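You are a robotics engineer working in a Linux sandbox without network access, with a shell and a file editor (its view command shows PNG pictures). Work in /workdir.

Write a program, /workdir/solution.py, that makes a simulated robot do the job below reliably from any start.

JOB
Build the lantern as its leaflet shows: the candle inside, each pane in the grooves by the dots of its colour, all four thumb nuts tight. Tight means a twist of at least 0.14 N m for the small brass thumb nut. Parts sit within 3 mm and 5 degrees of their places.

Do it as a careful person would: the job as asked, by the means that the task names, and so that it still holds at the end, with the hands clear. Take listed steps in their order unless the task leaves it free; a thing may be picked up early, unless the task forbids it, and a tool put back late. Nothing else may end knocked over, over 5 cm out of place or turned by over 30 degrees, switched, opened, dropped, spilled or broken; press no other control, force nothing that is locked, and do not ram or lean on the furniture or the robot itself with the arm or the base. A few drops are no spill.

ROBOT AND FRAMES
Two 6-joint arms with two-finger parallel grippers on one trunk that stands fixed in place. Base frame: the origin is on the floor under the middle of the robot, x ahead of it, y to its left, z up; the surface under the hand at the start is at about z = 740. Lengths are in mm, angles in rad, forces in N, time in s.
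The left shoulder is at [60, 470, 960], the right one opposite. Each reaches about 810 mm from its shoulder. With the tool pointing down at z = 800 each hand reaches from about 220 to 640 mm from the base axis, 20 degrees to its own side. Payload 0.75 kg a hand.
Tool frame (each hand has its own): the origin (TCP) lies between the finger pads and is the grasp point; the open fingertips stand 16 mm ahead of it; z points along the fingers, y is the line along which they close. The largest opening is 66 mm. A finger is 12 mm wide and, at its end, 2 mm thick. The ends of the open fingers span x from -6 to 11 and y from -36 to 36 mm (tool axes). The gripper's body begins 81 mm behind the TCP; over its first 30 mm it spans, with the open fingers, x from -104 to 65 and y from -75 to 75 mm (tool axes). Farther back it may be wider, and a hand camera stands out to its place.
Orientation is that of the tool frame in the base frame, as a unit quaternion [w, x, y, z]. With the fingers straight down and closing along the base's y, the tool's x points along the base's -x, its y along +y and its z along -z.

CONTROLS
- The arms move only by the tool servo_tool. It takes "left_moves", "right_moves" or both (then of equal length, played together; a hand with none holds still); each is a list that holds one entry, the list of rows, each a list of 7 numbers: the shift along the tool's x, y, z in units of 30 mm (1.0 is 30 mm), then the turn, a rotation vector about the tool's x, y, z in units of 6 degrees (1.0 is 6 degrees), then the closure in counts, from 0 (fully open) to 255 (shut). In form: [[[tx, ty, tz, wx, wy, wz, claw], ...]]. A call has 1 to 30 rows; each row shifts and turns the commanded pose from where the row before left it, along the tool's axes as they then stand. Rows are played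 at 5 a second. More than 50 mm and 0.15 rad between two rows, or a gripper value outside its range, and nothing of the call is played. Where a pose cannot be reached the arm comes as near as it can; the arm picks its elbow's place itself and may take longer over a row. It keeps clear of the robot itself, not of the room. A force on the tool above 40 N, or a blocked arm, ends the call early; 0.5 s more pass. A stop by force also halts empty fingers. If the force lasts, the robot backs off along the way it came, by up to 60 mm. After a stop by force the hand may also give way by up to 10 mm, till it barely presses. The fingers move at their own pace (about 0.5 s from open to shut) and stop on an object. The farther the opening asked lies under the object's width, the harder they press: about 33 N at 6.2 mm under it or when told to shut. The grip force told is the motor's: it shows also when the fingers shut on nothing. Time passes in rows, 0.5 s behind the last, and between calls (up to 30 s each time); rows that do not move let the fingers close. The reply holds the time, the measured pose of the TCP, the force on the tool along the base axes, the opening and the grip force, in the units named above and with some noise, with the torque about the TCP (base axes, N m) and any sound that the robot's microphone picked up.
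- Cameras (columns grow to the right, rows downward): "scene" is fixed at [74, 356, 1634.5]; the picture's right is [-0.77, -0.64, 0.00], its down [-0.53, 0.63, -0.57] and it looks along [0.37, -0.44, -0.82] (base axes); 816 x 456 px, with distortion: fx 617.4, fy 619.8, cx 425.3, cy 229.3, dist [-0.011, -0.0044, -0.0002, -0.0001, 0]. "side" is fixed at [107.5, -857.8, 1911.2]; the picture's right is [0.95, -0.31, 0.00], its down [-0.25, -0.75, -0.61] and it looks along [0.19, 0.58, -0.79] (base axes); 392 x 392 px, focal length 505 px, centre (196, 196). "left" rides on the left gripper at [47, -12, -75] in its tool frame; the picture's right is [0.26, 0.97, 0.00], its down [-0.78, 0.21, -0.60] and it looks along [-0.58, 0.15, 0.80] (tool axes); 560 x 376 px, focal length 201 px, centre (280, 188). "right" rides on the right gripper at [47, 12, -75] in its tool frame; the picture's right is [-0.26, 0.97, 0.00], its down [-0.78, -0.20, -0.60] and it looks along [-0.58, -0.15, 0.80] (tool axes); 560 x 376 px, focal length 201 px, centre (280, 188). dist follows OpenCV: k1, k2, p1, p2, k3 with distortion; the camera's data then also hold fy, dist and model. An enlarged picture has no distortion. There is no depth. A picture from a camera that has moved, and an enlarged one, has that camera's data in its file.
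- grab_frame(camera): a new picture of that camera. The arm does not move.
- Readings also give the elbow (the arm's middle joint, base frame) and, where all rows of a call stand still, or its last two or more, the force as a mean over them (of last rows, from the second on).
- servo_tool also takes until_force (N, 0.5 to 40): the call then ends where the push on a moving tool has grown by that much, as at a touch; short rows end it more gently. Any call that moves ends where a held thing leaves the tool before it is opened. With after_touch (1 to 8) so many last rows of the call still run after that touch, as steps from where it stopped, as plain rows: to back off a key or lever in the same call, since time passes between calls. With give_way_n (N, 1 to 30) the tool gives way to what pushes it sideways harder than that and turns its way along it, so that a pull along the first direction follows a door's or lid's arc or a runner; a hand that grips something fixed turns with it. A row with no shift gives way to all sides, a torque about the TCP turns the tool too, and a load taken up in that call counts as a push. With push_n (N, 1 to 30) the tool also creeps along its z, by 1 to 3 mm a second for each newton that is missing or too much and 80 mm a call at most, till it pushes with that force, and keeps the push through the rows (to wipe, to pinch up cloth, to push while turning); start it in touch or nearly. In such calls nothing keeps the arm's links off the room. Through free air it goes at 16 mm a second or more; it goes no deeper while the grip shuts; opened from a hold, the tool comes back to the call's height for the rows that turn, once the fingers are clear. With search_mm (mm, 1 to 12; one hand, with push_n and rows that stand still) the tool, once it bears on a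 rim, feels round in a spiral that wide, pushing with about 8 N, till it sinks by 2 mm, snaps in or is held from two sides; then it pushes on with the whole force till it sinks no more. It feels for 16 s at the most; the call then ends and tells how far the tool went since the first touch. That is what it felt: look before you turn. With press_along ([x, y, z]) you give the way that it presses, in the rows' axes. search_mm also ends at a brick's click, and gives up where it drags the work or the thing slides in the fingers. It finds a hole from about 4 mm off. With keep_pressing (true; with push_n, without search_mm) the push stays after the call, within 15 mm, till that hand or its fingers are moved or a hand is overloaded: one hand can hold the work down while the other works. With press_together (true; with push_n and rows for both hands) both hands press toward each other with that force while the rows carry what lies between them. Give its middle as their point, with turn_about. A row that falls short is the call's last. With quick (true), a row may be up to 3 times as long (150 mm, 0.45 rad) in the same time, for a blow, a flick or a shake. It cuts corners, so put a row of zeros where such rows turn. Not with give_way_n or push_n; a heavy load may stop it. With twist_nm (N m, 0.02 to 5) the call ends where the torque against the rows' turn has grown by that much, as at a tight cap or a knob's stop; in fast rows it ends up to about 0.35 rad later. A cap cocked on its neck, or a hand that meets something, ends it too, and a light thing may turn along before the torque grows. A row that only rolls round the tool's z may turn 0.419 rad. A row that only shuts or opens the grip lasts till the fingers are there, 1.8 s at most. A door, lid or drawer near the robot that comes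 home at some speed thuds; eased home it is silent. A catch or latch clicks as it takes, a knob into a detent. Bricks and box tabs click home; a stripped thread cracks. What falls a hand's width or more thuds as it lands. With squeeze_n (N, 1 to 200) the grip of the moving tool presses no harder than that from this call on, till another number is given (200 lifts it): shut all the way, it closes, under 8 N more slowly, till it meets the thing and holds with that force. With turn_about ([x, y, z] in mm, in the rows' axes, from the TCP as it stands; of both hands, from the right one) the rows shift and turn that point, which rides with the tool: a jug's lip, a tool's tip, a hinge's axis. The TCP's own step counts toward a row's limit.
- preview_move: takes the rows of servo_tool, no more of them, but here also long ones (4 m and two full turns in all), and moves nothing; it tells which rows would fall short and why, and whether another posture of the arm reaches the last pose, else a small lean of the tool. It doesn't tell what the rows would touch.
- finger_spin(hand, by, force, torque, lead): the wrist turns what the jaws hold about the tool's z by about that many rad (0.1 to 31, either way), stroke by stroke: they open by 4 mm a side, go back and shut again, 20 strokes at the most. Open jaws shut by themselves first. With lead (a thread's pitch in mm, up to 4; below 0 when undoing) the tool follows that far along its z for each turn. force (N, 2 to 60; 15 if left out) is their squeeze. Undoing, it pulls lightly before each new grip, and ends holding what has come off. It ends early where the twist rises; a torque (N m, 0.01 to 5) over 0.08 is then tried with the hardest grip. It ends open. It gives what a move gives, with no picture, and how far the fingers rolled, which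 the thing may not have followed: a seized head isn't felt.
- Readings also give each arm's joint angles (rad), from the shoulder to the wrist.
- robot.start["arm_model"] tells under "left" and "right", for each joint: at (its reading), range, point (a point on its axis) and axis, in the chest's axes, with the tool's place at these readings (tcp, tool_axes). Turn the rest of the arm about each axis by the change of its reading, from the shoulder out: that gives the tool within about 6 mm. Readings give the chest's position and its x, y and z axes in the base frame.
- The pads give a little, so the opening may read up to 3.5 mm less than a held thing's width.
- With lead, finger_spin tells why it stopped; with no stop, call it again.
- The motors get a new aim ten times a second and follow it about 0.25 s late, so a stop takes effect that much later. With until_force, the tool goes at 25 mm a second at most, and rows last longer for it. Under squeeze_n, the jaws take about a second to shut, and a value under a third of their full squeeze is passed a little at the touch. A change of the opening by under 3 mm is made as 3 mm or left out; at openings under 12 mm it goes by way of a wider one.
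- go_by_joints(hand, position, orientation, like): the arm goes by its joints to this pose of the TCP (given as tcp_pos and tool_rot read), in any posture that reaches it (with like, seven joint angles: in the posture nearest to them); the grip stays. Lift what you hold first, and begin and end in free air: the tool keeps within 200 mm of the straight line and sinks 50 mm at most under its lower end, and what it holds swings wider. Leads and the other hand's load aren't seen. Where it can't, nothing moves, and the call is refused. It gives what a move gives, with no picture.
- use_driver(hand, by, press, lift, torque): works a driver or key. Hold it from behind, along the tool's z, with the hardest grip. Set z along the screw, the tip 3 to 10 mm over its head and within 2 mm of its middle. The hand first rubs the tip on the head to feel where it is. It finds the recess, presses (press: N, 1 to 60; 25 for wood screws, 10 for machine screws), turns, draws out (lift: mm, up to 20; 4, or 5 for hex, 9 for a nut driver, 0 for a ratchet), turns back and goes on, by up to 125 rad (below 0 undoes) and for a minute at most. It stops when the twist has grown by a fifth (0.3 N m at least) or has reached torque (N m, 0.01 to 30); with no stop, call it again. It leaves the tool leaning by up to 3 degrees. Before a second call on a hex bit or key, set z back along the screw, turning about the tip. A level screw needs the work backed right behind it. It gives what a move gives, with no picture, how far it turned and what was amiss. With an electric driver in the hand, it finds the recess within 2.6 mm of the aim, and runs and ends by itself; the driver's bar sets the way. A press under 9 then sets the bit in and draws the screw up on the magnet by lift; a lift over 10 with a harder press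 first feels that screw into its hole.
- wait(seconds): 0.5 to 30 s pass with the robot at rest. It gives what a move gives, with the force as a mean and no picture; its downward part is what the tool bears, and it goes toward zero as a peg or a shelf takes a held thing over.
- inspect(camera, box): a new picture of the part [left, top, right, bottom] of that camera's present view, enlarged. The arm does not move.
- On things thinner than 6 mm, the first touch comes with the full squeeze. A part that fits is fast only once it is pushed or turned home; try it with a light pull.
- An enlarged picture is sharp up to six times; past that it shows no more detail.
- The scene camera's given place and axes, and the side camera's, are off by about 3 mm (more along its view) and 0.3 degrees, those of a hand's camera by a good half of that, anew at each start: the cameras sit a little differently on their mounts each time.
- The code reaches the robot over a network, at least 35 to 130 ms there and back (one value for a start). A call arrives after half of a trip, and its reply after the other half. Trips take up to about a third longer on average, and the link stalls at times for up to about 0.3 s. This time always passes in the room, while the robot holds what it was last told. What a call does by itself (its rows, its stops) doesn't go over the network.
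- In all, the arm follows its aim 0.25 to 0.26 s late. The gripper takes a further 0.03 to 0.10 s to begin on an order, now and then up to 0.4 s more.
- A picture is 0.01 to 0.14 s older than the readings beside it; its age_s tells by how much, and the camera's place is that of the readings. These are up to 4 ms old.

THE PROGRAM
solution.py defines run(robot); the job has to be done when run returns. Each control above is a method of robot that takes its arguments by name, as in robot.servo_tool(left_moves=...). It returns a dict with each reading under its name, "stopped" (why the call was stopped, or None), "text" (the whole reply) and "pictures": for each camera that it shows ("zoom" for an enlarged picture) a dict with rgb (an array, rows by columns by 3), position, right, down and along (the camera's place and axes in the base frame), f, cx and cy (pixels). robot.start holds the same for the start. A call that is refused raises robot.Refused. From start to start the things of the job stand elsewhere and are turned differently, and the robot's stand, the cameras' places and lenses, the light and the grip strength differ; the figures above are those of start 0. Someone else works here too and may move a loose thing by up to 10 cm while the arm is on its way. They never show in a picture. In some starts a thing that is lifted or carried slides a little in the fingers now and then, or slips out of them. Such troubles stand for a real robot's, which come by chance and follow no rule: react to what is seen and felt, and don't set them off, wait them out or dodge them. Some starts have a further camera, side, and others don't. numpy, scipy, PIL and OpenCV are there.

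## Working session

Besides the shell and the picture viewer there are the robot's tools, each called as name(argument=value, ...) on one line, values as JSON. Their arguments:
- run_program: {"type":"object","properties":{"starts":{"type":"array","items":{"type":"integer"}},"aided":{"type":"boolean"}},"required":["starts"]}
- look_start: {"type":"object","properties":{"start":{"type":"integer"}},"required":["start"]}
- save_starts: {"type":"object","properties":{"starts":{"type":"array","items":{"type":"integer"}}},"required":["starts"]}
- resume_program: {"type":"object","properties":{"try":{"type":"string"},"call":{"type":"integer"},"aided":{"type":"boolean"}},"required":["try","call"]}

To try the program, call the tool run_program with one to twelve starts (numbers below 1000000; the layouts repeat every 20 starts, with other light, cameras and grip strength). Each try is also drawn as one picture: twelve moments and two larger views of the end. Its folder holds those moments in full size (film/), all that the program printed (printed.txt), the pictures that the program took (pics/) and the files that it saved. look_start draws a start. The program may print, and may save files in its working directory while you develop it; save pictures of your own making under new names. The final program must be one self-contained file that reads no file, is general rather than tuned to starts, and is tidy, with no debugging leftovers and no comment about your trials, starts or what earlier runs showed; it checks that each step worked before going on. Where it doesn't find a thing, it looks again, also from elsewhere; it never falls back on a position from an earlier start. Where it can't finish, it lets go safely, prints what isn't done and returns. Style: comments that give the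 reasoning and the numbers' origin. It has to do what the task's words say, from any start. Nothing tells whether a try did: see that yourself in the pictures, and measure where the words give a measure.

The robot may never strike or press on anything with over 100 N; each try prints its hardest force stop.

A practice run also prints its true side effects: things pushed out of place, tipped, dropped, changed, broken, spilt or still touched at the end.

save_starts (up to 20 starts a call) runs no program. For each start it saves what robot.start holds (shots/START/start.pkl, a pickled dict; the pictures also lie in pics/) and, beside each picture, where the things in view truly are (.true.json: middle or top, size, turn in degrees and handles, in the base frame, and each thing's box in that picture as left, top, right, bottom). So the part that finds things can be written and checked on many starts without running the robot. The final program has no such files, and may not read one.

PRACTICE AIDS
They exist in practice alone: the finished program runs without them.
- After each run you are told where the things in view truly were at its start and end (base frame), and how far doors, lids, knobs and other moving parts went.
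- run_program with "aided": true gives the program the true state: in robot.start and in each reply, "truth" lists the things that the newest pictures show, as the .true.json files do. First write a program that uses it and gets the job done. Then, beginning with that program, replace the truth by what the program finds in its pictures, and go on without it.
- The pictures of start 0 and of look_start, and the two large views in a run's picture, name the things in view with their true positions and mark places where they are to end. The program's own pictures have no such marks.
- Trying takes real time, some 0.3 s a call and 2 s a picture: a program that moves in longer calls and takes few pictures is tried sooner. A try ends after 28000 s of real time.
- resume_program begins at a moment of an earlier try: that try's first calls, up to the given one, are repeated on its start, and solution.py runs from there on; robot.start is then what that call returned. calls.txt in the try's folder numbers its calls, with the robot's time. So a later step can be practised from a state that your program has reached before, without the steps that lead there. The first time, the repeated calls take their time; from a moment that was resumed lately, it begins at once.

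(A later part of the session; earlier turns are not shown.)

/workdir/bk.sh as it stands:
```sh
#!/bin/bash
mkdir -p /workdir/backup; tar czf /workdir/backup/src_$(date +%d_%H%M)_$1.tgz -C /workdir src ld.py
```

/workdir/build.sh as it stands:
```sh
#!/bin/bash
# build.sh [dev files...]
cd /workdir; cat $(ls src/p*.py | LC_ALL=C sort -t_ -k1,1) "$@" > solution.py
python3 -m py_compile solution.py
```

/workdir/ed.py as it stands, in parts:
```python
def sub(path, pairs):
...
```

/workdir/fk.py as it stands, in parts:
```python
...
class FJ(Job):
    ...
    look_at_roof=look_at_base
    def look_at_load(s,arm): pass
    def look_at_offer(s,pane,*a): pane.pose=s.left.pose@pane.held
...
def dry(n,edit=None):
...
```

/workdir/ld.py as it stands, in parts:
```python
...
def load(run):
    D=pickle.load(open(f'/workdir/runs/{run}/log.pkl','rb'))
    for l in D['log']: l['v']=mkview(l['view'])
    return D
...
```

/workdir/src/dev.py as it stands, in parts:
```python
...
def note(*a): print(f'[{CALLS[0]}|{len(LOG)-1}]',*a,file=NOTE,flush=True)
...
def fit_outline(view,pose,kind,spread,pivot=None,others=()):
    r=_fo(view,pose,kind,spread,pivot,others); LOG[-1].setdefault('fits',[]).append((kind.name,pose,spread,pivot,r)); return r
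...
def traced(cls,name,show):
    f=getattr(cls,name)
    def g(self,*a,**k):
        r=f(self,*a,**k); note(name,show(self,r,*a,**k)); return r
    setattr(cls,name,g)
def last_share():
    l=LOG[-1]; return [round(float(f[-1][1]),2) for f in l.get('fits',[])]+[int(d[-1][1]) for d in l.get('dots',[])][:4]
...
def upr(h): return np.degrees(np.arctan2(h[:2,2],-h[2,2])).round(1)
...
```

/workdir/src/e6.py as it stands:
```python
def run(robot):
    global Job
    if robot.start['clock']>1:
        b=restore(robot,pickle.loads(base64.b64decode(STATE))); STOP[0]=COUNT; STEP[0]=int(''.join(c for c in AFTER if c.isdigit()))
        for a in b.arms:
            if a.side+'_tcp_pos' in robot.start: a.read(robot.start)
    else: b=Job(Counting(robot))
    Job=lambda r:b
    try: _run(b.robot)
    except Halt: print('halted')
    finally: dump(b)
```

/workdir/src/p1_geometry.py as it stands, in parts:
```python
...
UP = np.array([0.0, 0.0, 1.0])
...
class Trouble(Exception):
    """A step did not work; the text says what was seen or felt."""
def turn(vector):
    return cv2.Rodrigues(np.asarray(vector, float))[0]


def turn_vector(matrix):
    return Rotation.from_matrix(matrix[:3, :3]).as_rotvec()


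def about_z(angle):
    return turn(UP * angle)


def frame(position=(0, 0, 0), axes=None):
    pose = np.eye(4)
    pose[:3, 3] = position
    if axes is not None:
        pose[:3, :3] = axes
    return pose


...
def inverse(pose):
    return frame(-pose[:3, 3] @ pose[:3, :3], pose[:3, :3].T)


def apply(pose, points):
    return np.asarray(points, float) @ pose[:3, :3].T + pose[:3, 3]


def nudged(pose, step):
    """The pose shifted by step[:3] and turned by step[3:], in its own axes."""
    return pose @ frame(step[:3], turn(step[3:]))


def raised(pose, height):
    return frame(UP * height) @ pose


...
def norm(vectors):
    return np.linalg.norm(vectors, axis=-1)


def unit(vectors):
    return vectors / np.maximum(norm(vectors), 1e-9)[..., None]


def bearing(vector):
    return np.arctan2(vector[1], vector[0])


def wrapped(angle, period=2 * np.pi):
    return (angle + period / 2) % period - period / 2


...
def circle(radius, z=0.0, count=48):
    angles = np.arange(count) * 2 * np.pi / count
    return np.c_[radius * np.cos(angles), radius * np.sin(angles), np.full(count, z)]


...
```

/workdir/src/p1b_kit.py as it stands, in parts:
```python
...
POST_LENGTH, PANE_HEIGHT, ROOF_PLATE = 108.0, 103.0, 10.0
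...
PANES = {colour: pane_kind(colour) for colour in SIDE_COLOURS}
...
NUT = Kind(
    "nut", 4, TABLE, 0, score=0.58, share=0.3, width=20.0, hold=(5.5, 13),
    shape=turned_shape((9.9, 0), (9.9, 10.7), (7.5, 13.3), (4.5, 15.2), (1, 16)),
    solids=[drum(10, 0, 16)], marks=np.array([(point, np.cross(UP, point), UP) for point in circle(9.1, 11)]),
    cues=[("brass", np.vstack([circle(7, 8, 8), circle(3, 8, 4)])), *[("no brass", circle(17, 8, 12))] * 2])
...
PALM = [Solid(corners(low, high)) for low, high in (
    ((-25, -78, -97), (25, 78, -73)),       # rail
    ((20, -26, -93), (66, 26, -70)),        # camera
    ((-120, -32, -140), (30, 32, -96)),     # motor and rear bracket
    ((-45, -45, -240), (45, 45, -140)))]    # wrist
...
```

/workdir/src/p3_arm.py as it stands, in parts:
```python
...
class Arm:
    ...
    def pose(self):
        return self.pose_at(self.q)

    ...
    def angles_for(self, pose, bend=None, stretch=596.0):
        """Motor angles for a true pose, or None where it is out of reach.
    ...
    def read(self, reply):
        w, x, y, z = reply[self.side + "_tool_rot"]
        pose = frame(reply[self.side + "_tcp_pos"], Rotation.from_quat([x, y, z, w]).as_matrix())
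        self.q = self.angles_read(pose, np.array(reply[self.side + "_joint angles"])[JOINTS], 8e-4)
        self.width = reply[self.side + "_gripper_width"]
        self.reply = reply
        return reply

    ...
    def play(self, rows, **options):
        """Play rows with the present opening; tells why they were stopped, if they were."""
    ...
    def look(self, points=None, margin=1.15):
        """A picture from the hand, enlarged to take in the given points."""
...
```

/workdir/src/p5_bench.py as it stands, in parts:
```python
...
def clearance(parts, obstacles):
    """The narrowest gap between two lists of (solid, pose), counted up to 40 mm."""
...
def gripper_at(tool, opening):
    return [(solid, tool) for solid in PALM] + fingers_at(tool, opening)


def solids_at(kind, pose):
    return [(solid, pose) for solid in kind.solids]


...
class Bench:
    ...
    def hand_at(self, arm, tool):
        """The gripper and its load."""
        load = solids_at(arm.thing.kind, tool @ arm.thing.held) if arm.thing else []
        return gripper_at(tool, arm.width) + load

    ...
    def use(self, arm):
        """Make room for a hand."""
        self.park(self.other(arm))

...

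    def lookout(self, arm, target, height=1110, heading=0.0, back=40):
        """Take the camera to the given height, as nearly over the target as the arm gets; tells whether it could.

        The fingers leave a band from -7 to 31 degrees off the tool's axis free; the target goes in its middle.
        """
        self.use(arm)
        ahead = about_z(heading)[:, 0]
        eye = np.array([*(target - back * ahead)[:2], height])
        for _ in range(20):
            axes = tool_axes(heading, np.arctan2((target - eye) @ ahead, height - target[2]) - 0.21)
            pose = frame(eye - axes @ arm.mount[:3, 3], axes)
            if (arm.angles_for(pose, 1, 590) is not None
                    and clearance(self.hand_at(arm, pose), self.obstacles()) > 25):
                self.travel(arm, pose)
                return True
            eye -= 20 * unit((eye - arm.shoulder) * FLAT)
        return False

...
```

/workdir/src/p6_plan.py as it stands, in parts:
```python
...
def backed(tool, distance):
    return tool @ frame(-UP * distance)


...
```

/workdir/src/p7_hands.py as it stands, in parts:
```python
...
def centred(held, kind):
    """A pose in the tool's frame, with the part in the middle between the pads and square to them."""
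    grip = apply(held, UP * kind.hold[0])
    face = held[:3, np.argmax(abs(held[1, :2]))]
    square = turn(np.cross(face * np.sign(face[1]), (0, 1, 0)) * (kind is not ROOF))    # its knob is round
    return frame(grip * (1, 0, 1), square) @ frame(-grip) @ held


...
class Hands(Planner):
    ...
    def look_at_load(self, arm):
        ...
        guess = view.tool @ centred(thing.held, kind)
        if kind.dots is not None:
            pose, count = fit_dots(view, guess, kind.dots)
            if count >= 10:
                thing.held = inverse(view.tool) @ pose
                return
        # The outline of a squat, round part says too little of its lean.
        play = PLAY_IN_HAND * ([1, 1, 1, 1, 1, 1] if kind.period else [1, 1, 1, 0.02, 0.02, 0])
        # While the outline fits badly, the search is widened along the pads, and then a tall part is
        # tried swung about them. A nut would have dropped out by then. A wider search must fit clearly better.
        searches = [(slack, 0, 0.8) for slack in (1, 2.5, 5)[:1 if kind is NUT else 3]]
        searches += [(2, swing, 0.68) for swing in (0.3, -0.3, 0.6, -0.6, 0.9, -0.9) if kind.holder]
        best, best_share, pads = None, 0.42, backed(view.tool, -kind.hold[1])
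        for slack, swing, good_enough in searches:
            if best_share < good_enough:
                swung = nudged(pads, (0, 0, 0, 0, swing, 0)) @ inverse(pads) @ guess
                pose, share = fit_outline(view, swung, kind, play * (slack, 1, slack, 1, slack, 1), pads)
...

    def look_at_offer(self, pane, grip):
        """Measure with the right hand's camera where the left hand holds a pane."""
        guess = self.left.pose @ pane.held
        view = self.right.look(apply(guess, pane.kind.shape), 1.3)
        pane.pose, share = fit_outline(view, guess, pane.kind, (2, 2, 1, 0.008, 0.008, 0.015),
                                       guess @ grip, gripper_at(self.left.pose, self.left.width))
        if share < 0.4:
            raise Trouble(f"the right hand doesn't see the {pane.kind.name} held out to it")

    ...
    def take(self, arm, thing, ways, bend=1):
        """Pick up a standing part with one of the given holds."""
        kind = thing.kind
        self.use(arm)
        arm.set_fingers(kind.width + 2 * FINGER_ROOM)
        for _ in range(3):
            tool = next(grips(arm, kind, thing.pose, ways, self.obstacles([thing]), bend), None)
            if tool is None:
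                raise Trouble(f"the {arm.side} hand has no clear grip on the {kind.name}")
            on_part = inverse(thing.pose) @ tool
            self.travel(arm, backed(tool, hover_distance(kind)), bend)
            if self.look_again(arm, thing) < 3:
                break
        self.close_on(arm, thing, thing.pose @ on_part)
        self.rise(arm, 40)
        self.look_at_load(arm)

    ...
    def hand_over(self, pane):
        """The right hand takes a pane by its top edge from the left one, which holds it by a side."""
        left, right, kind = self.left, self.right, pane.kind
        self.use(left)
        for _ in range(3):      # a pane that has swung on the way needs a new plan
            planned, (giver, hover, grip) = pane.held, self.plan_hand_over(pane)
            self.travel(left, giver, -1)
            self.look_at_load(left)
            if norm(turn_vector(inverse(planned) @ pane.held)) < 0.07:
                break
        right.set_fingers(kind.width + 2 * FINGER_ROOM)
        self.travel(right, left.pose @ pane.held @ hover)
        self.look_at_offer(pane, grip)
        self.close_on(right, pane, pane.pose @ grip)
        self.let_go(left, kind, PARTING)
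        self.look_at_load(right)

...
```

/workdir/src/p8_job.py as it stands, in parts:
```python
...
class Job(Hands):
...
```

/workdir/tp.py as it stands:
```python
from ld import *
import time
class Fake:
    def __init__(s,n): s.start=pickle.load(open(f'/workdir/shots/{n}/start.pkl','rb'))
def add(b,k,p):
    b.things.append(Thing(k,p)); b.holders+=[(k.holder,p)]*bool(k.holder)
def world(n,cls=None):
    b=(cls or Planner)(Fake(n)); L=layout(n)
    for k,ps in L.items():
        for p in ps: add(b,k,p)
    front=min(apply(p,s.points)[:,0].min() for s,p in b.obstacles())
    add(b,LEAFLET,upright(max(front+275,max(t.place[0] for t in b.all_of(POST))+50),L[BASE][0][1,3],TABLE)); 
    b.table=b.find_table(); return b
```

```bash
cd /workdir && cat src/p3_arm.py
```

```text
# ----------------------------------------------------------------------------
# The arms
# ----------------------------------------------------------------------------

JOINTS = [0, 1, 3, 4, 5, 6]     # the readings list a third joint that never moves
FULL_OPENING = 66.0
WRIST_TO_TCP = 200.0
FULL_STRETCH = 603.0
# A joint that has slid stops this far off its aim (reading less aim), first
# when it turned forwards, then backwards. These are only starting values; each
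# arm learns its own. The shoulder's are for a wrist 450 mm out.
USUAL_LAG = np.array([[-4, 1, -2, -3, -3, -5], [4, 41, 12, 3, 3, 5]]) * 1e-3
# A sticking joint lands about this far from where it is sent.
LANDING_SCATTER = np.array([1.2, 3.0, 2.5, 3.5, 3.5, 3.5]) * 1e-3
JOINT_SETS = [list(s) for n in range(1, 7) for s in itertools.combinations(range(6), n)]


class Arm:
    """One arm: its calibrated model, and moves that allow for its friction.

    q holds the motors' angles as read, aim those last ordered. The true pose
    follows from q, the joints' zero errors and how the shoulder sits on the trunk.
    """

    def __init__(self, robot, side):
        self.robot, self.side = robot, side
        self.sign = 1 if side == "left" else -1
        model = robot.start["arm_model"][side]
        chest = np.array(robot.start["chest position"]).round()
        self.rest = np.array(model["at"])[JOINTS]
        self.limits = np.array(model["range"])[JOINTS]
        self.pivots = np.array(model["point"])[JOINTS] + chest
        self.axes = unit(np.array(model["axis"])[JOINTS])
        axes = Rotation.from_matrix(np.array(model["tool_axes"]).T).as_matrix()
        self.rest_pose = frame(np.array(model["tcp"]) + chest, axes)
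        self.given_mount = inverse(self.rest_pose) @ camera_pose(robot.start["pictures"][side])
        self.errors = np.zeros(18)  # six each for the joints' zeros, the shoulder and the camera's mount
        self.lag, self.far_lag = USUAL_LAG.copy(), USUAL_LAG.copy()
        self.q = self.rest.copy()
        self.aim, self.aim_known = self.rest.copy(), False
        self.opening = FULL_OPENING
        self.thing = None           # what it holds
        self.read(robot.start)

    # --- model ---

    def chain(self, q):
        """The tool's pose by the maker's model, and its Jacobian."""
        pose, axes, pivots = np.eye(4), [], []
        for axis, pivot, angle in zip(self.axes, self.pivots, q - self.rest):
            axes.append(pose[:3, :3] @ axis)
            pivots.append(apply(pose, pivot))
            rotation = turn(axis * angle)
            pose = pose @ frame(pivot - rotation @ pivot, rotation)
        pose = pose @ self.rest_pose
        return pose, np.vstack([np.cross(axes, pose[:3, 3] - np.array(pivots)).T, np.array(axes).T])

    @property
    def seat(self):
        return nudged(frame(self.pivots[1]), self.errors[6:12]) @ frame(-self.pivots[1])

    def pose_at(self, q):
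        return self.seat @ self.chain(q + self.errors[:6])[0]

    @property
    def pose(self):
        return self.pose_at(self.q)

    @property
    def mount(self):
        return nudged(self.given_mount, self.errors[12:])

    @property
    def shoulder(self):
        return self.pivots[1] + self.errors[6:9]

    def angles_for(self, pose, bend=None, stretch=596.0):
        """Motor angles for a true pose, or None where it is out of reach.

        bend is the sign of the wrist's pitch. The stretched arm is 606 mm
        long from shoulder to wrist; close to that it can't be steered. Within
        120 mm of the waist's axis the wrist would meet the arm's own foot.
        Plans ask for less stretch than moves, and get more room at the other limits too.
        """
        bend = bend or np.sign(self.q[4])
        shoulder, elbow, wrist = self.pivots[1], self.pivots[2], self.pivots[4]
        change = inverse(self.seat) @ pose @ inverse(self.rest_pose)
        goal = apply(change, wrist) - shoulder
        upper, fore = elbow - shoulder, wrist - elbow
        if norm(goal) > stretch or norm(goal[:2]) < 120:
            return None
        d = np.zeros(6)
        d[0] = angle_about(self.axes[0], wrist - shoulder, goal)
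        cosine = (goal @ goal - upper @ upper - fore @ fore) / (2 * norm(upper) * norm(fore))
        d[2] = np.arccos(cosine) - angle_about(self.axes[2], upper, fore)
        swing, fold = turn(self.axes[0] * d[0]), turn(self.axes[2] * d[2])
        d[1] = angle_about(self.axes[1], upper + fold @ fore, swing.T @ goal)
        left_over = (swing @ turn(self.axes[1] * d[1]) @ fold).T @ change[:3, :3]
        roll, pitch, spin = self.axes[3:]
        along = left_over @ spin
        d[4] = (bend * np.arccos(np.clip(roll @ along, -1, 1))
                - angle_about(pitch, roll, spin))
        d[3] = angle_about(roll, turn(pitch * d[4]) @ spin, along)
        d[5] = turn_vector((turn(roll * d[3]) @ turn(pitch * d[4])).T @ left_over) @ spin
        q = wrapped(self.rest + d - self.errors[:6])
        room, gap = (0.12, 7) if stretch < FULL_STRETCH else (0.05, 0)
        inside = (q > self.limits[:, 0] + room) & (q < self.limits[:, 1] - room)
        # With a straight wrist the two roll joints line up and can't be told apart.
        return q if inside.all() and abs(q[4]) > 0.2 and self.gap_to_trunk(q, pose) > gap else None

    def gap_to_trunk(self, q, pose):
        """How near the hand is to the robot's own stand: truly, or as the uncalibrated robot reckons."""
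        if pose[0, 3] > 450 or pose[2, 3] > 1000:
            return np.inf
        points = np.vstack([apply(pose, HAND_POINTS), apply(self.chain(q)[0], HAND_POINTS)])
        points = points[points[:, 0] < 190]
        return min(solid.distance(points).min(initial=np.inf) for solid in TRUNK)

    def drawn_in(self, pose):
        """The pose, shifted towards the shoulder where the arm is too short for it."""
        wrist = apply(pose, (0, 0, -WRIST_TO_TCP)) - self.shoulder
        too_far = max(norm(wrist[:2]) - np.sqrt((FULL_STRETCH - 1) ** 2 - wrist[2] ** 2), 0)
        return frame(-unit(wrist * FLAT) * too_far) @ pose

    def angles_read(self, pose, near, turn_noise):
        """Motor angles from a reported pose, which is finer than the joint readings."""
        weight = np.r_[np.full(3, 1 / 0.05), np.full(3, 1 / turn_noise)]
        q = near.copy()
        for _ in range(3):
            now, jacobian = self.chain(q)
            miss = np.r_[pose[:3, 3] - now[:3, 3], turn_vector(pose[:3, :3] @ now[:3, :3].T)]
            q += np.linalg.lstsq(np.vstack([jacobian * weight[:, None], np.eye(6) / 0.002]),
                                 np.r_[miss * weight, (near - q) / 0.002], rcond=None)[0]
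        return q

    # --- talking to the robot ---

    def read(self, reply):
        w, x, y, z = reply[self.side + "_tool_rot"]
        pose = frame(reply[self.side + "_tcp_pos"], Rotation.from_quat([x, y, z, w]).as_matrix())
        self.q = self.angles_read(pose, np.array(reply[self.side + "_joint angles"])[JOINTS], 8e-4)
        self.width = reply[self.side + "_gripper_width"]
        self.reply = reply
        return reply

    def send(self, aims, **options):
        """Play motor aims, one a row, split where a step is too long for a row."""
        rows, last = [], self.chain(self.aim)[0]
        for aim in aims:
            step = inverse(last) @ self.chain(aim)[0]
            parts = int(max(norm(step[:3, 3]) / 44, norm(turn_vector(step)) / 0.137)) + 1
            for k in range(1, parts + 1):
                pose = self.chain(self.aim + (aim - self.aim) * k / parts)[0]
                step, last = inverse(last) @ pose, pose
                rows.append(np.r_[step[:3, 3], turn_vector(step)])
            self.aim = aim
        for first in range(0, len(rows), 30):
            if stop := self.play(rows[first:first + 30], **options):
                raise Trouble(f"the {self.side} arm's move ended early: {stop}")

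    def play(self, rows, **options):
        """Play rows with the present opening; tells why they were stopped, if they were."""
        closure = 255 * (1 - self.opening / FULL_OPENING)
        moves = [[float(value) for value in (*row[:3] / 30, *row[3:] / np.radians(6), closure)] for row in rows]
        stop = self.read(self.robot.servo_tool(**{self.side + "_moves": [moves]}, **options))["stopped"]
        if stop:    # the robot then aims at about where the tool is
            self.aim, self.aim_known = self.q.copy(), False
        return stop

    def roll(self, angle, row=0.4, **options):
        """Turn the last joint alone, in rows of the given length; tells why it was stopped, if it was."""
        count = max(int(np.ceil(abs(angle) / row)), 1)
        self.aim = self.aim + np.eye(6)[5] * angle
        return self.play([np.eye(6)[5] * angle / count] * count, **options)

    def wrist_torque(self):
        """The last motor's torque, forwards. The robot gives it in the axes of its uncalibrated model."""
        return -self.chain(self.q)[0][:3, 2] @ self.reply[self.side + "_ft_torque"]

    def easy_aim(self, q):
        """The aim that neither pushes nor pulls, so that friction holds every joint where it is."""
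        return q - self.lag.mean(axis=0) * self.load(q)

    def relax(self, sinking=False):
        """Take all push off the joints. During long work the shoulder creeps up unless it is close to sinking."""
        aim = self.easy_aim(self.q)
        if sinking:
            aim[1] = self.q[1] - (self.lag[0, 1] + 0.002) * self.load(self.q)[1]
        self.send([aim] * 2)

    def go_by_joints(self, q):
        """A free-air move that may change the wrist's posture; it also makes the aim known."""
        aim = self.easy_aim(q)
        pose = self.chain(aim)[0]
        x, y, z, w = map(float, Rotation.from_matrix(pose[:3, :3]).as_quat())
        self.read(self.robot.go_by_joints(
            hand=self.side, position=[float(v) for v in pose[:3, 3]], orientation=[w, x, y, z],
            like=[float(v) for v in np.insert(aim, 2, 0)]))
        self.aim, self.aim_known = (self.q.copy(), False) if self.reply["stopped"] else (aim, True)

    # --- moves ---

    def load(self, q):
        """The shoulder's sag and friction grow with how far out the hand is."""
        out = norm((self.chain(q)[0][:3, 3] - self.pivots[1])[:2])
        return np.array([1, out / 450, 1, 1, 1, 1])

    def follow(self, path, learn=True, **options):
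        """Run along motor angles, leading each joint by the lag of its direction."""
        if path is None or any(q is None for q in path):
            raise Trouble(f"the {self.side} arm can't reach that far")
        # What small steps on one spot teach is up to 15 mm off elsewhere, so long moves keep their own lags.
        far = abs(np.array(path) - self.q)[:, :3].max() > 0.25
        if far:
            self.lag = self.far_lag.copy()
        aims, aim, at = [], self.easy_aim(self.q), self.q.copy()
        backwards, moved = np.zeros(6, int), np.zeros(6, bool)
        for q in path:
            moves = abs(q - at) > 0.002
            backwards[moves] = (q < at)[moves]
            lead = self.lag[backwards, range(6)] * self.load(q)
            moved |= moves
            at[moves] = q[moves]
            aim = np.where(moved, q - lead, aim)
            aims.append(aim)
        before = self.q
        self.send(aims, **options)
        if learn:
            self.learn(moved & (abs(self.q - before) > 0.003), backwards, 0.5)
        if far:
            self.far_lag = self.lag.copy()

    def learn(self, joints, backwards, rate):
        seen = (self.q - self.aim) / self.load(self.q)
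        for j in np.flatnonzero(joints):
            self.lag[backwards[j], j] += rate * (seen[j] - self.lag[backwards[j], j])

    def move(self, goal, speed=150.0, **options):
        """Along a straight line, eased at both ends."""
        start = self.pose
        rows = max(norm(goal[:3, 3] - start[:3, 3]) / (speed / 5),
                   norm(turn_vector(goal[:3, :3] @ start[:3, :3].T)) / 0.11)
        path = [self.angles_for(self.drawn_in(between(start, goal, share)), None, FULL_STRETCH) for share in eased(rows)]
        if not is_smooth(path) or norm((self.drawn_in(goal) - goal)[:3, 3]) > 6:
            raise Trouble(f"the {self.side} arm can't reach {goal[:3, 3].round()}")
        self.follow(path + path[-1:], **options)

    def swing(self, a, b, speed=220.0):
        """Motor angles along an even turn of all joints."""
        way = norm(self.pose_at(b)[:3, 3] - self.pose_at(a)[:3, 3])
        rows = max(way / (speed / 5), abs(b - a)[:5].max() / 0.12, abs(b - a)[5] / 0.135)
        return [a + share * (b - a) for share in eased(rows)]

    def swing_to(self, q):
        self.follow(self.swing(self.q, q) + [q])

    def column(self, pose, shift, bend, row=32):
        """Motor angles from a pose along a mostly upward shift, or None."""
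        shares = [0, *eased(norm(shift) / row)] if norm(shift) > 1 else [0]
        path = [self.angles_for(self.drawn_in(frame(share * shift) @ pose), bend, FULL_STRETCH) for share in shares]
        return path if is_smooth(path) else None

    def miss(self, goal, tip):
        """How far a point riding with the tool, and the tool's turn, are from the goal."""
        pose = self.pose
        return np.r_[apply(goal, tip) - apply(pose, tip),
                     turn_vector(goal[:3, :3] @ pose[:3, :3].T)]

    def trim(self, goal, tip=(0, 0, 0), across=1.0, height=1.5, lean_deg=0.8, yaw_deg=0.8, tries=14):
        """Bring the tip within the given tolerances of its goal; tells whether it got there.

        Every joint that is moved lands a little off, so each try moves just
        the set of joints that promises the smallest miss; friction holds the rest.
        """
        weight = 1 / np.r_[across, across, height, np.radians([lean_deg, lean_deg, yaw_deg])]
        for _ in range(tries):
            miss = self.miss(goal, tip) * weight
            if max(norm(miss[:2]), abs(miss[2]), norm(miss[3:5]), abs(miss[5])) < 1:
                return True
            pose, jacobian = self.chain(self.q + self.errors[:6])
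            jacobian[:3] += np.cross(jacobian[3:].T, pose[:3, :3] @ tip).T
            jacobian *= weight[:, None]
            scatter = (norm(jacobian.T) * LANDING_SCATTER) ** 2
            options = []
            for joints in JOINT_SETS:
                columns = jacobian[:, joints]
                step = np.linalg.solve(columns.T @ columns + np.eye(len(joints)) * 50, columns.T @ miss)
                cost = norm(miss - columns @ step) ** 2 + 0.5 * scatter[joints].sum()
                options.append((cost, joints, step))
            _, joints, step = min(options, key=lambda option: option[0])
            change = np.zeros(6)
            change[joints] = step
            self.creep(change)
        return False

    def creep(self, change):
        """One small step of some joints. One that still sticks is led harder next time."""
        moves, backwards, before = change != 0, (change < 0).astype(int), self.q
        lead = self.lag[backwards, range(6)] * self.load(self.q)
        aim = np.where(moves, self.q + change - lead, self.easy_aim(self.q))
        self.send([aim, aim])
        slid = (self.q - before) * np.sign(change) > 0.001
        self.learn(moves & slid, backwards, 0.6)
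        for j in np.flatnonzero(moves & ~slid):
            self.lag[backwards[j], j] -= np.sign(change[j]) * np.clip(abs(change[j]), 0.002, 0.006)

    def set_fingers(self, opening):
        self.opening = min(opening, FULL_OPENING)
        self.send([self.aim] * 2)

    # --- camera ---

    def look(self, points=None, margin=1.15):
        """A picture from the hand, enlarged to take in the given points."""
        given = self.robot.start["pictures"][self.side]
        box = None
        if points is not None:
            box = View(given, self.pose @ self.mount).box_round(points, margin)
        if box is None:
            picture = self.robot.grab_frame(camera=self.side)["pictures"][self.side]
        else:
            picture = self.robot.inspect(camera=self.side, box=box)["pictures"]["zoom"]
        self.q = self.angles_read(camera_pose(picture) @ inverse(self.given_mount), self.q, 1e-4)
        return View(picture, self.pose @ self.mount, self)


def is_smooth(path):
    return all(q is not None for q in path) and not (abs(np.diff(path, axis=0)) > 0.6).any()


def eased(rows):
    """Shares of a way for about so many full-speed rows, with a soft start and end."""
    count = int(np.ceil(rows)) + (2 if rows > 2 else 0) or 1
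    speeds = np.minimum(np.minimum(np.arange(count) + 1, count - np.arange(count)), 3)
    return np.cumsum(speeds) / speeds.sum()
```

```bash
cd /workdir && cat > sw.py <<'E'
"""dry run with panes that swing in the left hand: sw.py SWING N..."""
from fk import *
import fk
SW=float(sys.argv[1])
def swing(s,arm):
    t=arm.thing
    if arm is s.left and t.kind in PANES.values() and not getattr(t,'sw',0):
        t.sw=1
        a,b=(frame(axes=turn(np.array([0,k*SW,0])))@t.held for k in(1,-1))
        t.held=min((a,b),key=lambda h:apply(arm.pose@h,(0,0,51))[2]) if SW>0 else max((a,b),key=lambda h:apply(arm.pose@h,(0,0,51))[2])
    return 1
FJ.look_at_load=swing
_ph=FJ.plan_hand_over
def ph(s,p):
    giver,hover,grip=r=_ph(s,p); left=gripper_at(inverse(p.held),3)
    print('   ',p.kind.name,'left tilt',round(np.degrees(np.arccos(-inverse(p.held)[2,2]))),'gaps',[round(clearance(gripper_at(t,17),left)) for t in(grip,hover,raised(hover,40))],'pane to own palm',round(clearance(solids_at(p.kind,p.held),[(x,np.eye(4)) for x in PALM])),(giver@p.held)[:3,3].round(),np.degrees(turn_vector(grip)).round()); return r
FJ.plan_hand_over=ph
class Done(BaseException): pass
def stop(s,k): raise Done
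FJ.set_roof=stop
for n in sys.argv[2:]:
    try: dry(int(n))
    except Done: print(n,'panes ok',WORST)
E
(timeout 500 python3 sw.py 0.95 16 2 > /tmp/a.txt 2>&1 &) ; timeout 500 python3 sw.py 0.6 16 2 > /tmp/b.txt 2>&1; sleep 5; cat /tmp/a.txt /tmp/b.txt
```

```text
    green pane left tilt 123 gaps [14, 35, 40] pane to own palm 19 [454.  65. 861.] [  0. 180.   0.]
    yellow pane left tilt 123 gaps [14, 35, 40] pane to own palm 19 [457.  65. 812.] [  0. 180.   0.]
    red pane left tilt 123 gaps [14, 35, 40] pane to own palm 19 [459.  24. 812.] [  0. 180.   0.]
16 panes ok {}
    green pane left tilt 123 gaps [14, 35, 40] pane to own palm 19 [329.  69. 812.] [  0. 180.   0.]
    blue pane left tilt 123 gaps [14, 35, 40] pane to own palm 19 [329.  69. 812.] [  0. 180.   0.]
    yellow pane left tilt 115 gaps [16, 35, 40] pane to own palm 28 [388. 107. 811.] [  0. 180.   0.]
    red pane left tilt 123 gaps [14, 35, 40] pane to own palm 19 [329.  69. 812.] [  0. 180.   0.]
2 panes ok {}
    green pane left tilt 103 gaps [16, 40, 40] pane to own palm 40 [440. -35. 801.] [  0. 180.   0.]
    yellow pane left tilt 103 gaps [16, 40, 40] pane to own palm 40 [440. -35. 801.] [  0. 180.   0.]
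    red pane left tilt 103 gaps [16, 40, 40] pane to own palm 40 [440. -35. 801.] [  0. 180.   0.]
16 panes ok {}
    green pane left tilt 103 gaps [16, 40, 40] pane to own palm 40 [319.  50. 802.] [  0. 180.   0.]
    blue pane left tilt 103 gaps [16, 40, 40] pane to own palm 40 [470.   6. 801.] [  0. 180.   0.]
    yellow pane left tilt 95 gaps [15, 40, 40] pane to own palm 40 [309.  30. 797.] [  0. 180.   0.]
    red pane left tilt 103 gaps [16, 40, 40] pane to own palm 40 [470.   6. 801.] [  0. 180.   0.]
2 panes ok {}
```

```bash
cd /workdir && cat > t4.py <<'E'
from ld import *
import os
rows=[]
for run in sorted(glob.glob('runs/036_*')+glob.glob('runs/027_*')+glob.glob('runs/025_*')):
    if not os.path.exists(run+'/log.pkl'): continue
    L=pickle.load(open(run+'/log.pkl','rb'))['log']
    for i,l in enumerate(L):
        f=l.get('fits',[])
        if f and f[0][3] is not None and (f[0][0]=='post' or 'pane' in f[0][0]) and abs(f[0][2][1]-0.4)<1e-6 and f[0][4][1]<0.72:
            rows.append((run[5:],i,l['view']['side'],f[0][0],[round(float(x[4][1]),2) for x in f]))
for r in rows: print(*r)
E
python3 t4.py
```

```text
025_start40 99 right post [0.69]
025_start41 104 right post [0.71]
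025_start42 113 right post [0.72]
025_start42 115 right post [0.7]
025_start42 117 right post [0.68]
025_start42 141 left blue pane [0.71]
025_start42 162 left red pane [0.64]
025_start43 94 right post [0.63]
025_start43 96 right post [0.64]
025_start43 103 right post [0.71]
025_start43 110 right post [0.72]
025_start43 143 left red pane [0.66]
025_start44 102 right post [0.72]
025_start44 106 right post [0.71]
025_start44 144 right yellow pane [0.54]
025_start44 146 right yellow pane [0.59]
025_start44 148 right yellow pane [0.61]
025_start44 150 right yellow pane [0.52]
025_start44 153 right yellow pane [0.31, 0.65]
025_start44 155 right yellow pane [0.59]
025_start44 157 right yellow pane [0.61]
025_start44 159 right yellow pane [0.67]
025_start44 162 right yellow pane [0.49]
025_start44 164 right yellow pane [0.51]
025_start44 166 right yellow pane [0.5]
025_start44 168 right yellow pane [0.56]
025_start44 171 right yellow pane [0.5]
025_start44 173 right yellow pane [0.45]
025_start44 176 right yellow pane [0.6]
025_start44 178 right yellow pane [0.61]
025_start44 181 right yellow pane [0.61]
025_start44 183 right yellow pane [0.52]
025_start44 185 right yellow pane [0.59]
025_start44 187 right yellow pane [0.53]
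025_start44 190 right yellow pane [0.55]
025_start44 192 right yellow pane [0.49]
025_start44 193 right yellow pane [0.57]
025_start45 140 right red pane [0.67]
025_start46 132 left blue pane [0.63]
025_start46 154 right red pane [0.69]
027_start48 108 right post [0.7, 0.69, 0.71]
027_start48 110 right post [0.68, 0.67, 0.66]
027_start48 124 right post [0.7, 0.69, 0.62]
027_start48 166 right red pane [0.71, 0.72, 0.71]
027_start49 116 right post [0.72, 0.72, 0.72]
027_start50 99 right post [0.71, 0.71, 0.73]
027_start50 101 right post [0.7, 0.72, 0.68]
027_start50 106 right post [0.65, 0.66, 0.68]
027_start50 108 right post [0.66, 0.63, 0.56]
027_start50 110 right post [0.69, 0.69, 0.66]
027_start51 144 right red pane [0.7, 0.68, 0.69]
027_start52 155 left red pane [0.66, 0.62, 0.59]
027_start52 157 right red pane [0.7, 0.64, 0.7]
027_start53 91 right post [0.69, 0.7, 0.73]
027_start53 98 right post [0.71, 0.72, 0.68]
027_start53 100 right post [0.68, 0.66, 0.66]
027_start53 112 right post [0.71, 0.72, 0.72]
027_start53 131 left blue pane [0.53, 0.59, 0.52]
027_start55 112 right post [0.72, 0.71, 0.72]
027_start56 84 right post [0.71, 0.71, 0.74]
027_start56 100 right post [0.71, 0.69, 0.69]
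027_start56 102 right post [0.71, 0.7, 0.71]
027_start56 104 right post [0.72, 0.72, 0.73]
027_start56 106 right post [0.68, 0.71, 0.69]
027_start56 108 right post [0.7, 0.71, 0.71]
027_start56 120 left green pane [0.55, 0.52, 0.57]
027_start56 121 left green pane [0.44, 0.44, 0.59]
027_start56 123 left green pane [0.55, 0.59, 0.62]
027_start57 92 right post [0.71, 0.7, 0.68]
027_start57 97 right post [0.69, 0.69, 0.69]
027_start57 99 right post [0.7, 0.71, 0.71]
027_start57 113 right post [0.71, 0.72, 0.71]
027_start57 158 right red pane [0.71, 0.68, 0.72]
027_start59 134 left blue pane [0.71, 0.75, 0.77]
027_start59 151 right yellow pane [0.59, 0.64, 0.59]
027_start59 153 right yellow pane [0.65, 0.64, 0.65]
027_start59 155 right yellow pane [0.69, 0.74, 0.67]
036_start60 97 right post [0.72, 0.75, 0.73]
036_start60 113 right post [0.71, 0.74, 0.72]
036_start60 135 left blue pane [0.68, 0.77, 0.77]
036_start60 154 right yellow pane [0.67, 0.72, 0.69, 0.64, 0.65, 0.56, 0.64, 0.42, 0.4]
036_start60 166 right red pane [0.71, 0.71, 0.73]
036_start60 172 right red pane [0.71, 0.69, 0.71]
036_start61 105 right post [0.72, 0.73, 0.72]
036_start63 104 right post [0.66, 0.65, 0.66, 0.63, 0.47, 0.32, 0.24, 0.33, 0.24]
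036_start63 106 right post [0.65, 0.65, 0.67, 0.6, 0.45, 0.27, 0.18, 0.28, 0.24]
036_start63 118 right post [0.7, 0.71, 0.71]
036_start63 120 right post [0.66, 0.66, 0.67, 0.68, 0.68, 0.25, 0.21, 0.23, 0.2]
036_start63 135 left blue pane [0.7, 0.8]
036_start63 159 left red pane [0.71, 0.75, 0.76]
036_start64 97 right post [0.7, 0.7, 0.7]
036_start64 99 right post [0.71, 0.72, 0.73]
036_start64 117 right post [0.72, 0.72, 0.72]
036_start65 103 right post [0.7, 0.7, 0.68]
036_start65 105 right post [0.71, 0.7, 0.68]
036_start65 109 left green pane [0.62, 0.6, 0.58, 0.64, 0.68]
036_start65 110 left green pane [0.71, 0.66, 0.71]
036_start65 112 right green pane [0.6, 0.86]
036_start65 146 left red pane [0.56, 0.64, 0.67, 0.62, 0.62, 0.57, 0.54, 0.32, 0.56]
036_start67 95 right post [0.68, 0.65, 0.66, 0.71, 0.67, 0.3, 0.29, 0.41, 0.24]
036_start67 97 right post [0.67, 0.69, 0.68, 0.72]
036_start67 104 right post [0.68, 0.71, 0.7, 0.72, 0.7, 0.16, 0.17, 0.27, 0.21]
036_start67 109 right post [0.7, 0.72, 0.73]
036_start67 111 right post [0.67, 0.66, 0.66, 0.69, 0.46, 0.32, 0.26, 0.42, 0.17]
036_start67 129 right blue pane [0.52, 0.71, 0.71]
036_start68 107 right post [0.68, 0.7, 0.68, 0.7, 0.67, 0.4, 0.27, 0.31, 0.22]
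036_start68 109 right post [0.72, 0.72, 0.72]
036_start69 80 right post [0.69, 0.68, 0.69]
036_start69 82 right post [0.66, 0.68, 0.66, 0.69, 0.69, 0.24, 0.28, 0.25, 0.28]
036_start69 91 right post [0.68, 0.68, 0.68]
036_start69 93 right post [0.72, 0.7, 0.72]
036_start69 96 right post [0.7, 0.7, 0.73]
036_start73 126 right green pane [0.7, 0.68, 0.66]
036_start74 150 right yellow pane [0.67, 0.69, 0.71, 0.66, 0.64, 0.56, 0.61, 0.36, 0.59]
```

```bash
cd /workdir && ./bk.sh ctx11_a >/dev/null 2>&1; cat > /tmp/e.py <<'E'
import sys; sys.path.insert(0,'/workdir')
from ed import sub
sub('p7_hands.py',[
(("        # While the outline fits badly, the search is widened along the pads, and then a tall part is","    def look_at_offer"),
'''        # While the outline fits badly, the search is widened along the pads; a wider one must fit clearly better.
        # A nut would have dropped out by then, and a pane in the left hand shows too much edge on for that.
        edge_on = arm is self.left and kind in PANES.values()
        best, best_share, pads = None, 0.42, backed(view.tool, -kind.hold[1])
        for slack in (1,) if kind is NUT or edge_on else (1, 2.5, 5):
            if best_share < 0.8:
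                pose, share = fit_outline(view, guess, kind, play * (slack, 1, slack, 1, slack, 1), pads)
                if share > best_share + 0.05:
                    best, best_share = pose, share
        if edge_on and best_share < 0.72 and self.look_at_face(thing):
            return
        if best is None:
            raise Trouble(f"the {kind.name} doesn't show in the {arm.side} hand")
        thing.held = inverse(view.tool) @ best

    def look_at_face(self, pane):
        """Measure a pane in the left hand from the side, with the right one's camera; tells whether it showed.

        Held by a corner, it swings by up to a radian under its own weight when the pads slide.
        """
        left, right, kind = self.left, self.right, pane.kind
        held = centred(pane.held, kind)
        middle = apply(left.pose @ held, UP * PANE_HEIGHT / 2)
        outward = bearing(middle - right.shoulder)
        heading = outward + 0.6 * wrapped(bearing(left.pose[:3, 1]) - outward, np.pi)
        if not self.lookout(right, middle, middle[2] + 140, heading, back=170, alone=False):
            return False
        view = right.look(middle + circle(95, 0, 4) @ left.pose[:3, [0, 2, 1]].T, 1.05)
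        others = gripper_at(left.pose, left.width) + self.obstacles()
        pose, share = max((fit_outline(view, nudged(left.pose, (0, 0, 0, 0, swing, 0)) @ held, kind,
                                       (6, 1.5, 6, 0.012, 0.12, 0.012), left.pose, others)
                           for swing in np.arange(-4, 5) * 0.25), key=lambda fit: fit[1])
        if share > 0.55:
            pane.held = centred(inverse(left.pose) @ pose, kind)
        return share > 0.55

'''),
('''        self.use(left)
        for _ in range(3):      # a pane that has swung on the way needs a new plan
''','''        for _ in range(3):      # a pane that has swung on the way needs a new plan
            self.use(left)
'''),
])
sub('p5_bench.py',[
('''    def lookout(self, arm, target, height=1110, heading=0.0, back=40):''','''    def lookout(self, arm, target, height=1110, heading=0.0, back=40, alone=True):'''),
('''        self.use(arm)
        ahead = about_z(heading)[:, 0]
''','''        if alone:
            self.use(arm)
        other, ahead = self.other(arm), about_z(heading)[:, 0]
        obstacles = self.obstacles() + self.hand_at(other, other.pose)
'''),
('''            if (arm.angles_for(pose, 1, 590) is not None
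                    and clearance(self.hand_at(arm, pose), self.obstacles()) > 25):''','''            if arm.angles_for(pose, 1, 590) is not None and clearance(self.hand_at(arm, pose), obstacles) > 25:'''),
])
E
cat ed.py; python3 /tmp/e.py && sed -n '/def look_at_load/,/def look_at_offer/p' src/p7_hands.py && cat src/p1_geometry.py
```

```text
def sub(path, pairs):
    path='/workdir/src/'+path; s=open(path).read()
    for a,b in pairs:
        if isinstance(a,tuple):
            i=s.index(a[0]); j=s.index(a[1],i) if a[1] else len(s); s=s[:i]+b+s[j:]
        else:
            assert a in s,(path,a); s=s.replace(a,b)
    open(path,'w').write(s)
    def look_at_load(self, arm):
        """Measure how the part sits in the fingers."""
        thing, kind = arm.thing, arm.thing.kind
        if not is_gripped(arm, kind):
            raise Trouble(f"the {kind.name} has slipped out of the {arm.side} hand")
        # A tilted hand's camera may look down the axis of a round part, and then can't tell how deep it sits.
        if not kind.period and thing.held[2, 2] > -0.99:
            return
        view = arm.look(apply(arm.pose @ thing.held, kind.shape), 1.85 if kind is NUT else 1.25)
        guess = view.tool @ centred(thing.held, kind)
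        if kind.dots is not None:
            pose, count = fit_dots(view, guess, kind.dots)
            if count >= 10:
                thing.held = inverse(view.tool) @ pose
                return
        # The outline of a squat, round part says too little of its lean.
        play = PLAY_IN_HAND * ([1, 1, 1, 1, 1, 1] if kind.period else [1, 1, 1, 0.02, 0.02, 0])
        # While the outline fits badly, the search is widened along the pads; a wider one must fit clearly better.
        # A nut would have dropped out by then, and a pane in the left hand shows too much edge on for that.
        edge_on = arm is self.left and kind in PANES.values()
        best, best_share, pads = None, 0.42, backed(view.tool, -kind.hold[1])
        for slack in (1,) if kind is NUT or edge_on else (1, 2.5, 5):
            if best_share < 0.8:
                pose, share = fit_outline(view, guess, kind, play * (slack, 1, slack, 1, slack, 1), pads)
                if share > best_share + 0.05:
                    best, best_share = pose, share
        if edge_on and best_share < 0.72 and self.look_at_face(thing):
            return
        if best is None:
            raise Trouble(f"the {kind.name} doesn't show in the {arm.side} hand")
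        thing.held = inverse(view.tool) @ best

    def look_at_face(self, pane):
        """Measure a pane in the left hand from the side, with the right one's camera; tells whether it showed.

        Held by a corner, it swings by up to a radian under its own weight when the pads slide.
        """
        left, right, kind = self.left, self.right, pane.kind
        held = centred(pane.held, kind)
        middle = apply(left.pose @ held, UP * PANE_HEIGHT / 2)
        outward = bearing(middle - right.shoulder)
        heading = outward + 0.6 * wrapped(bearing(left.pose[:3, 1]) - outward, np.pi)
        if not self.lookout(right, middle, middle[2] + 140, heading, back=170, alone=False):
            return False
        view = right.look(middle + circle(95, 0, 4) @ left.pose[:3, [0, 2, 1]].T, 1.05)
        others = gripper_at(left.pose, left.width) + self.obstacles()
        pose, share = max((fit_outline(view, nudged(left.pose, (0, 0, 0, 0, swing, 0)) @ held, kind,
                                       (6, 1.5, 6, 0.012, 0.12, 0.012), left.pose, others)
                           for swing in np.arange(-4, 5) * 0.25), key=lambda fit: fit[1])
        if share > 0.55:
            pane.held = centred(inverse(left.pose) @ pose, kind)
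        return share > 0.55

    def look_at_offer(self, pane, grip):
import itertools
from dataclasses import dataclass

import cv2
import numpy as np
from scipy import ndimage
from scipy.optimize import least_squares
from scipy.spatial import ConvexHull
from scipy.spatial.transform import Rotation

# ----------------------------------------------------------------------------
# Poses are 4 x 4 matrices; lengths are in mm, angles in rad unless named deg.
# ----------------------------------------------------------------------------

UP = np.array([0.0, 0.0, 1.0])
POINTING_DOWN = np.diag([-1.0, 1.0, -1.0])


class Trouble(Exception):
    """A step did not work; the text says what was seen or felt."""


def turn(vector):
    return cv2.Rodrigues(np.asarray(vector, float))[0]


def turn_vector(matrix):
    return Rotation.from_matrix(matrix[:3, :3]).as_rotvec()


def about_z(angle):
    return turn(UP * angle)


def frame(position=(0, 0, 0), axes=None):
    pose = np.eye(4)
    pose[:3, 3] = position
    if axes is not None:
        pose[:3, :3] = axes
    return pose


def upright(x, y, z, yaw=0.0):
    return frame((x, y, z), about_z(yaw))


def inverse(pose):
    return frame(-pose[:3, 3] @ pose[:3, :3], pose[:3, :3].T)


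def apply(pose, points):
    return np.asarray(points, float) @ pose[:3, :3].T + pose[:3, 3]


def nudged(pose, step):
    """The pose shifted by step[:3] and turned by step[3:], in its own axes."""
    return pose @ frame(step[:3], turn(step[3:]))


def raised(pose, height):
    return frame(UP * height) @ pose


def yaw_of(pose):
    return np.arctan2(pose[1, 0], pose[0, 0])


def lean_of(pose):
    return np.arccos(np.clip(pose[2, 2], -1, 1))


def norm(vectors):
    return np.linalg.norm(vectors, axis=-1)


def unit(vectors):
    return vectors / np.maximum(norm(vectors), 1e-9)[..., None]


def bearing(vector):
    return np.arctan2(vector[1], vector[0])


def wrapped(angle, period=2 * np.pi):
    return (angle + period / 2) % period - period / 2


def angle_about(axis, a, b):
    """The turn about an axis that takes the direction of a to that of b."""
    return np.arctan2(axis @ np.cross(a, b), a @ b - (a @ axis) * (b @ axis))


def tool_axes(heading, tilt=0.0):
    """Fingers down, then tilted towards the heading; the camera trails."""
    return about_z(heading) @ turn((0, -tilt, 0)) @ POINTING_DOWN


def between(a, b, share):
    axes = turn(turn_vector(b[:3, :3] @ a[:3, :3].T) * share) @ a[:3, :3]
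    return frame(a[:3, 3] + share * (b[:3, 3] - a[:3, 3]), axes)


def corners(low, high):
    return np.array(list(itertools.product(*zip(low, high))), float)


def circle(radius, z=0.0, count=48):
    angles = np.arange(count) * 2 * np.pi / count
    return np.c_[radius * np.cos(angles), radius * np.sin(angles), np.full(count, z)]


def turned_shape(*rings):
    """Points on a round body from its (radius, height) pairs."""
    return np.vstack([circle(radius, z, 32) for radius, z in rings])


class Solid:
    """A convex body: the planes of its faces, and points along its edges."""

    def __init__(self, points):
        hull = ConvexHull(points)
        self.planes = np.unique(hull.equations.round(4), axis=0)
        edges = {tuple(sorted(pair)) for face in hull.simplices for pair in itertools.combinations(face, 2)}
        self.points = np.unique(np.vstack([
            np.linspace(points[a], points[b], int(norm(points[a] - points[b]) / 7) + 2)
            for a, b in edges]).round(1), axis=0)
        self.middle = self.points.mean(axis=0)
        self.radius = norm(self.points - self.middle).max()

    def distance(self, points):
        """Never more than the true distance; below zero inside."""
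        return (points @ self.planes[:, :3].T + self.planes[:, 3]).max(axis=-1)

    def hides(self, eye, points, margin):
        """Which of the points lie behind or in the body, seen from the eye."""
        start = self.planes[:, :3] @ eye + self.planes[:, 3] - margin
        rate = (points - eye) @ self.planes[:, :3].T + 1e-9
        enters = np.where(rate < 0, -start / rate, 0).max(axis=1)
        leaves = np.where(rate > 0, -start / rate, 1).min(axis=1)
        return np.maximum(enters, 0) < np.minimum(leaves, 1)


def gap_between(a, pose_a, b, pose_b):
    relative = inverse(pose_b) @ pose_a
    return min(b.distance(apply(relative, a.points)).min(),
               a.distance(apply(inverse(relative), b.points)).min())
```

```bash
cd /workdir && cat > src/e12.py <<'E'
# dev: let panes swing in the left hand by easing the grip for a moment; stop before the roof
traced(Hands,'look_at_face',lambda s,r,p:f'{r} {last_share()} lean {upr(p.held)} at {apply(inverse(p.held),(0,0,0)).round(1)}')
_lal=Hands.look_at_load
def lal(s,arm):
    t=arm.thing
    if arm is s.left and t.kind in PANES.values():
        t.n=getattr(t,'n',0)+1; c=t.kind.name.split()[0]
        if (c,t.n) in(('green',1),('blue',2),('red',1)):
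            arm.play([np.zeros(6)]*(8 if c!='red' else 3),squeeze_n=1); note('eased',arm.width,arm.reply['left_grip_force']); arm.play([np.zeros(6)]*5,squeeze_n=200); note('tight',arm.width,arm.reply['left_grip_force'])
        if (c,t.n)==('yellow',2): s.look_at_face(t)
    _lal(s,arm)
Hands.look_at_load=lal
def halt(s,k): raise Halt
Job.set_roof=halt
E
./build.sh src/dev.py src/e6.py src/e12.py
sed -i 's/    def look_at_load(s,arm): pass/    def look_at_load(s,arm): pass/' fk.py; cat > /tmp/t.py <<'E'
import sys; sys.path.insert(0,'/workdir'); sys.argv=['x','0.95']+sys.argv[1:]
src=open('/workdir/sw.py').read().replace("    return 1\n","    if arm is s.left and t.kind in PANES.values(): s.look_at_face(t)\n").replace("FJ.plan_hand_over=ph","""
def face(s,pane):
    left,right=s.left,s.right; middle=apply(left.pose@pane.held,UP*51); outward=bearing(middle-right.shoulder)
    heading=outward+0.6*wrapped(bearing(left.pose[:3,1])-outward,np.pi)
    ok=s.lookout(right,middle,middle[2]+140,heading,back=170,alone=False); eye=(right.pose@right.mount)[:3,3]
    print('   face',ok,middle.round(),'dist',round(norm(eye-middle)),'off normal',round(np.degrees(np.arccos(abs(unit(eye-middle)@left.pose[:3,1])))),'gap',round(clearance(s.hand_at(right,right.pose),s.hand_at(left,left.pose))))
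FJ.look_at_face=face""")
exec(src)
E
(timeout 550 python3 /tmp/t.py 0 3 5 > /tmp/a.txt 2>&1 &) ; timeout 550 python3 /tmp/t.py 16 7 9 > /tmp/b.txt 2>&1; sleep 10; cat /tmp/a.txt /tmp/b.txt
```

```text
   face True [436. 168. 820.] dist 251 off normal 37 gap 25
   face True [319.   7. 857.] dist 220 off normal 59 gap 40
   face True [433. 118. 820.] dist 220 off normal 41 gap 26
   face True [319.   7. 857.] dist 220 off normal 59 gap 40
   face True [441. 268. 820.] dist 267 off normal 34 gap 40
   face True [319.   7. 857.] dist 220 off normal 59 gap 40
   face True [439. 218. 820.] dist 235 off normal 38 gap 27
   face True [319.   7. 857.] dist 220 off normal 59 gap 40
0 panes ok {}
   face True [352. 259. 820.] dist 252 off normal 35 gap 26
   face True [439. -43. 901.] dist 220 off normal 52 gap 40
   face True [347. 210. 820.] dist 236 off normal 37 gap 25
   face True [439. -43. 901.] dist 220 off normal 52 gap 40
   face True [361. 359. 820.] dist 286 off normal 31 gap 40
   face True [431.  -4. 900.] dist 220 off normal 54 gap 40
   face True [356. 309. 820.] dist 268 off normal 33 gap 37
   face True [372.  38. 851.] dist 220 off normal 53 gap 40
3 panes ok {}
   face True [471. 118. 820.] dist 277 off normal 42 gap 30
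   face True [402. -84. 960.] dist 220 off normal 54 gap 40
   face True [481.  69. 820.] dist 276 off normal 43 gap 27
   face True [402. -84. 960.] dist 220 off normal 54 gap 40
   face True [449. 215. 820.] dist 264 off normal 40 gap 28
   face True [402. -84. 960.] dist 220 off normal 54 gap 40
   face True [460. 167. 820.] dist 278 off normal 40 gap 36
   face True [412.   5. 857.] dist 220 off normal 59 gap 40
5 panes ok {}
   face True [514.  15. 820.] dist 291 off normal 44 gap 37
   face True [439.  45. 906.] dist 220 off normal 64 gap 40
   face True [499. 114. 820.] dist 278 off normal 41 gap 34
   face True [442.  45. 857.] dist 220 off normal 59 gap 40
   face True [506.  65. 820.] dist 277 off normal 42 gap 30
   face True [443.   5. 857.] dist 220 off normal 59 gap 40
16 panes ok {}
   face True [486. 180. 820.] dist 266 off normal 37 gap 33
   face True [409.   5. 906.] dist 220 off normal 64 gap 40
   face True [486. 130. 820.] dist 265 off normal 38 gap 33
   face True [409.   5. 906.] dist 220 off normal 64 gap 40
   face True [486. 280. 820.] dist 283 off normal 35 gap 40
   face True [409.   5. 906.] dist 220 off normal 64 gap 40
   face True [486. 230. 820.] dist 266 off normal 36 gap 37
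   face True [412.   5. 857.] dist 220 off normal 59 gap 40
7 panes ok {}
   face True [431. 215. 820.] dist 278 off normal 41 gap 31
   face True [376. -36. 964.] dist 220 off normal 67 gap 40
   face True [446. 168. 820.] dist 277 off normal 43 gap 29
   face True [376. -36. 964.] dist 220 off normal 67 gap 40
   face True [400. 310. 820.] dist 280 off normal 39 gap 40
   face True [349.  47. 907.] dist 220 off normal 59 gap 40
   face True [415. 263. 820.] dist 263 off normal 40 gap 25
   face True [348.  87. 857.] dist 220 off normal 59 gap 40
9 panes ok {}
```

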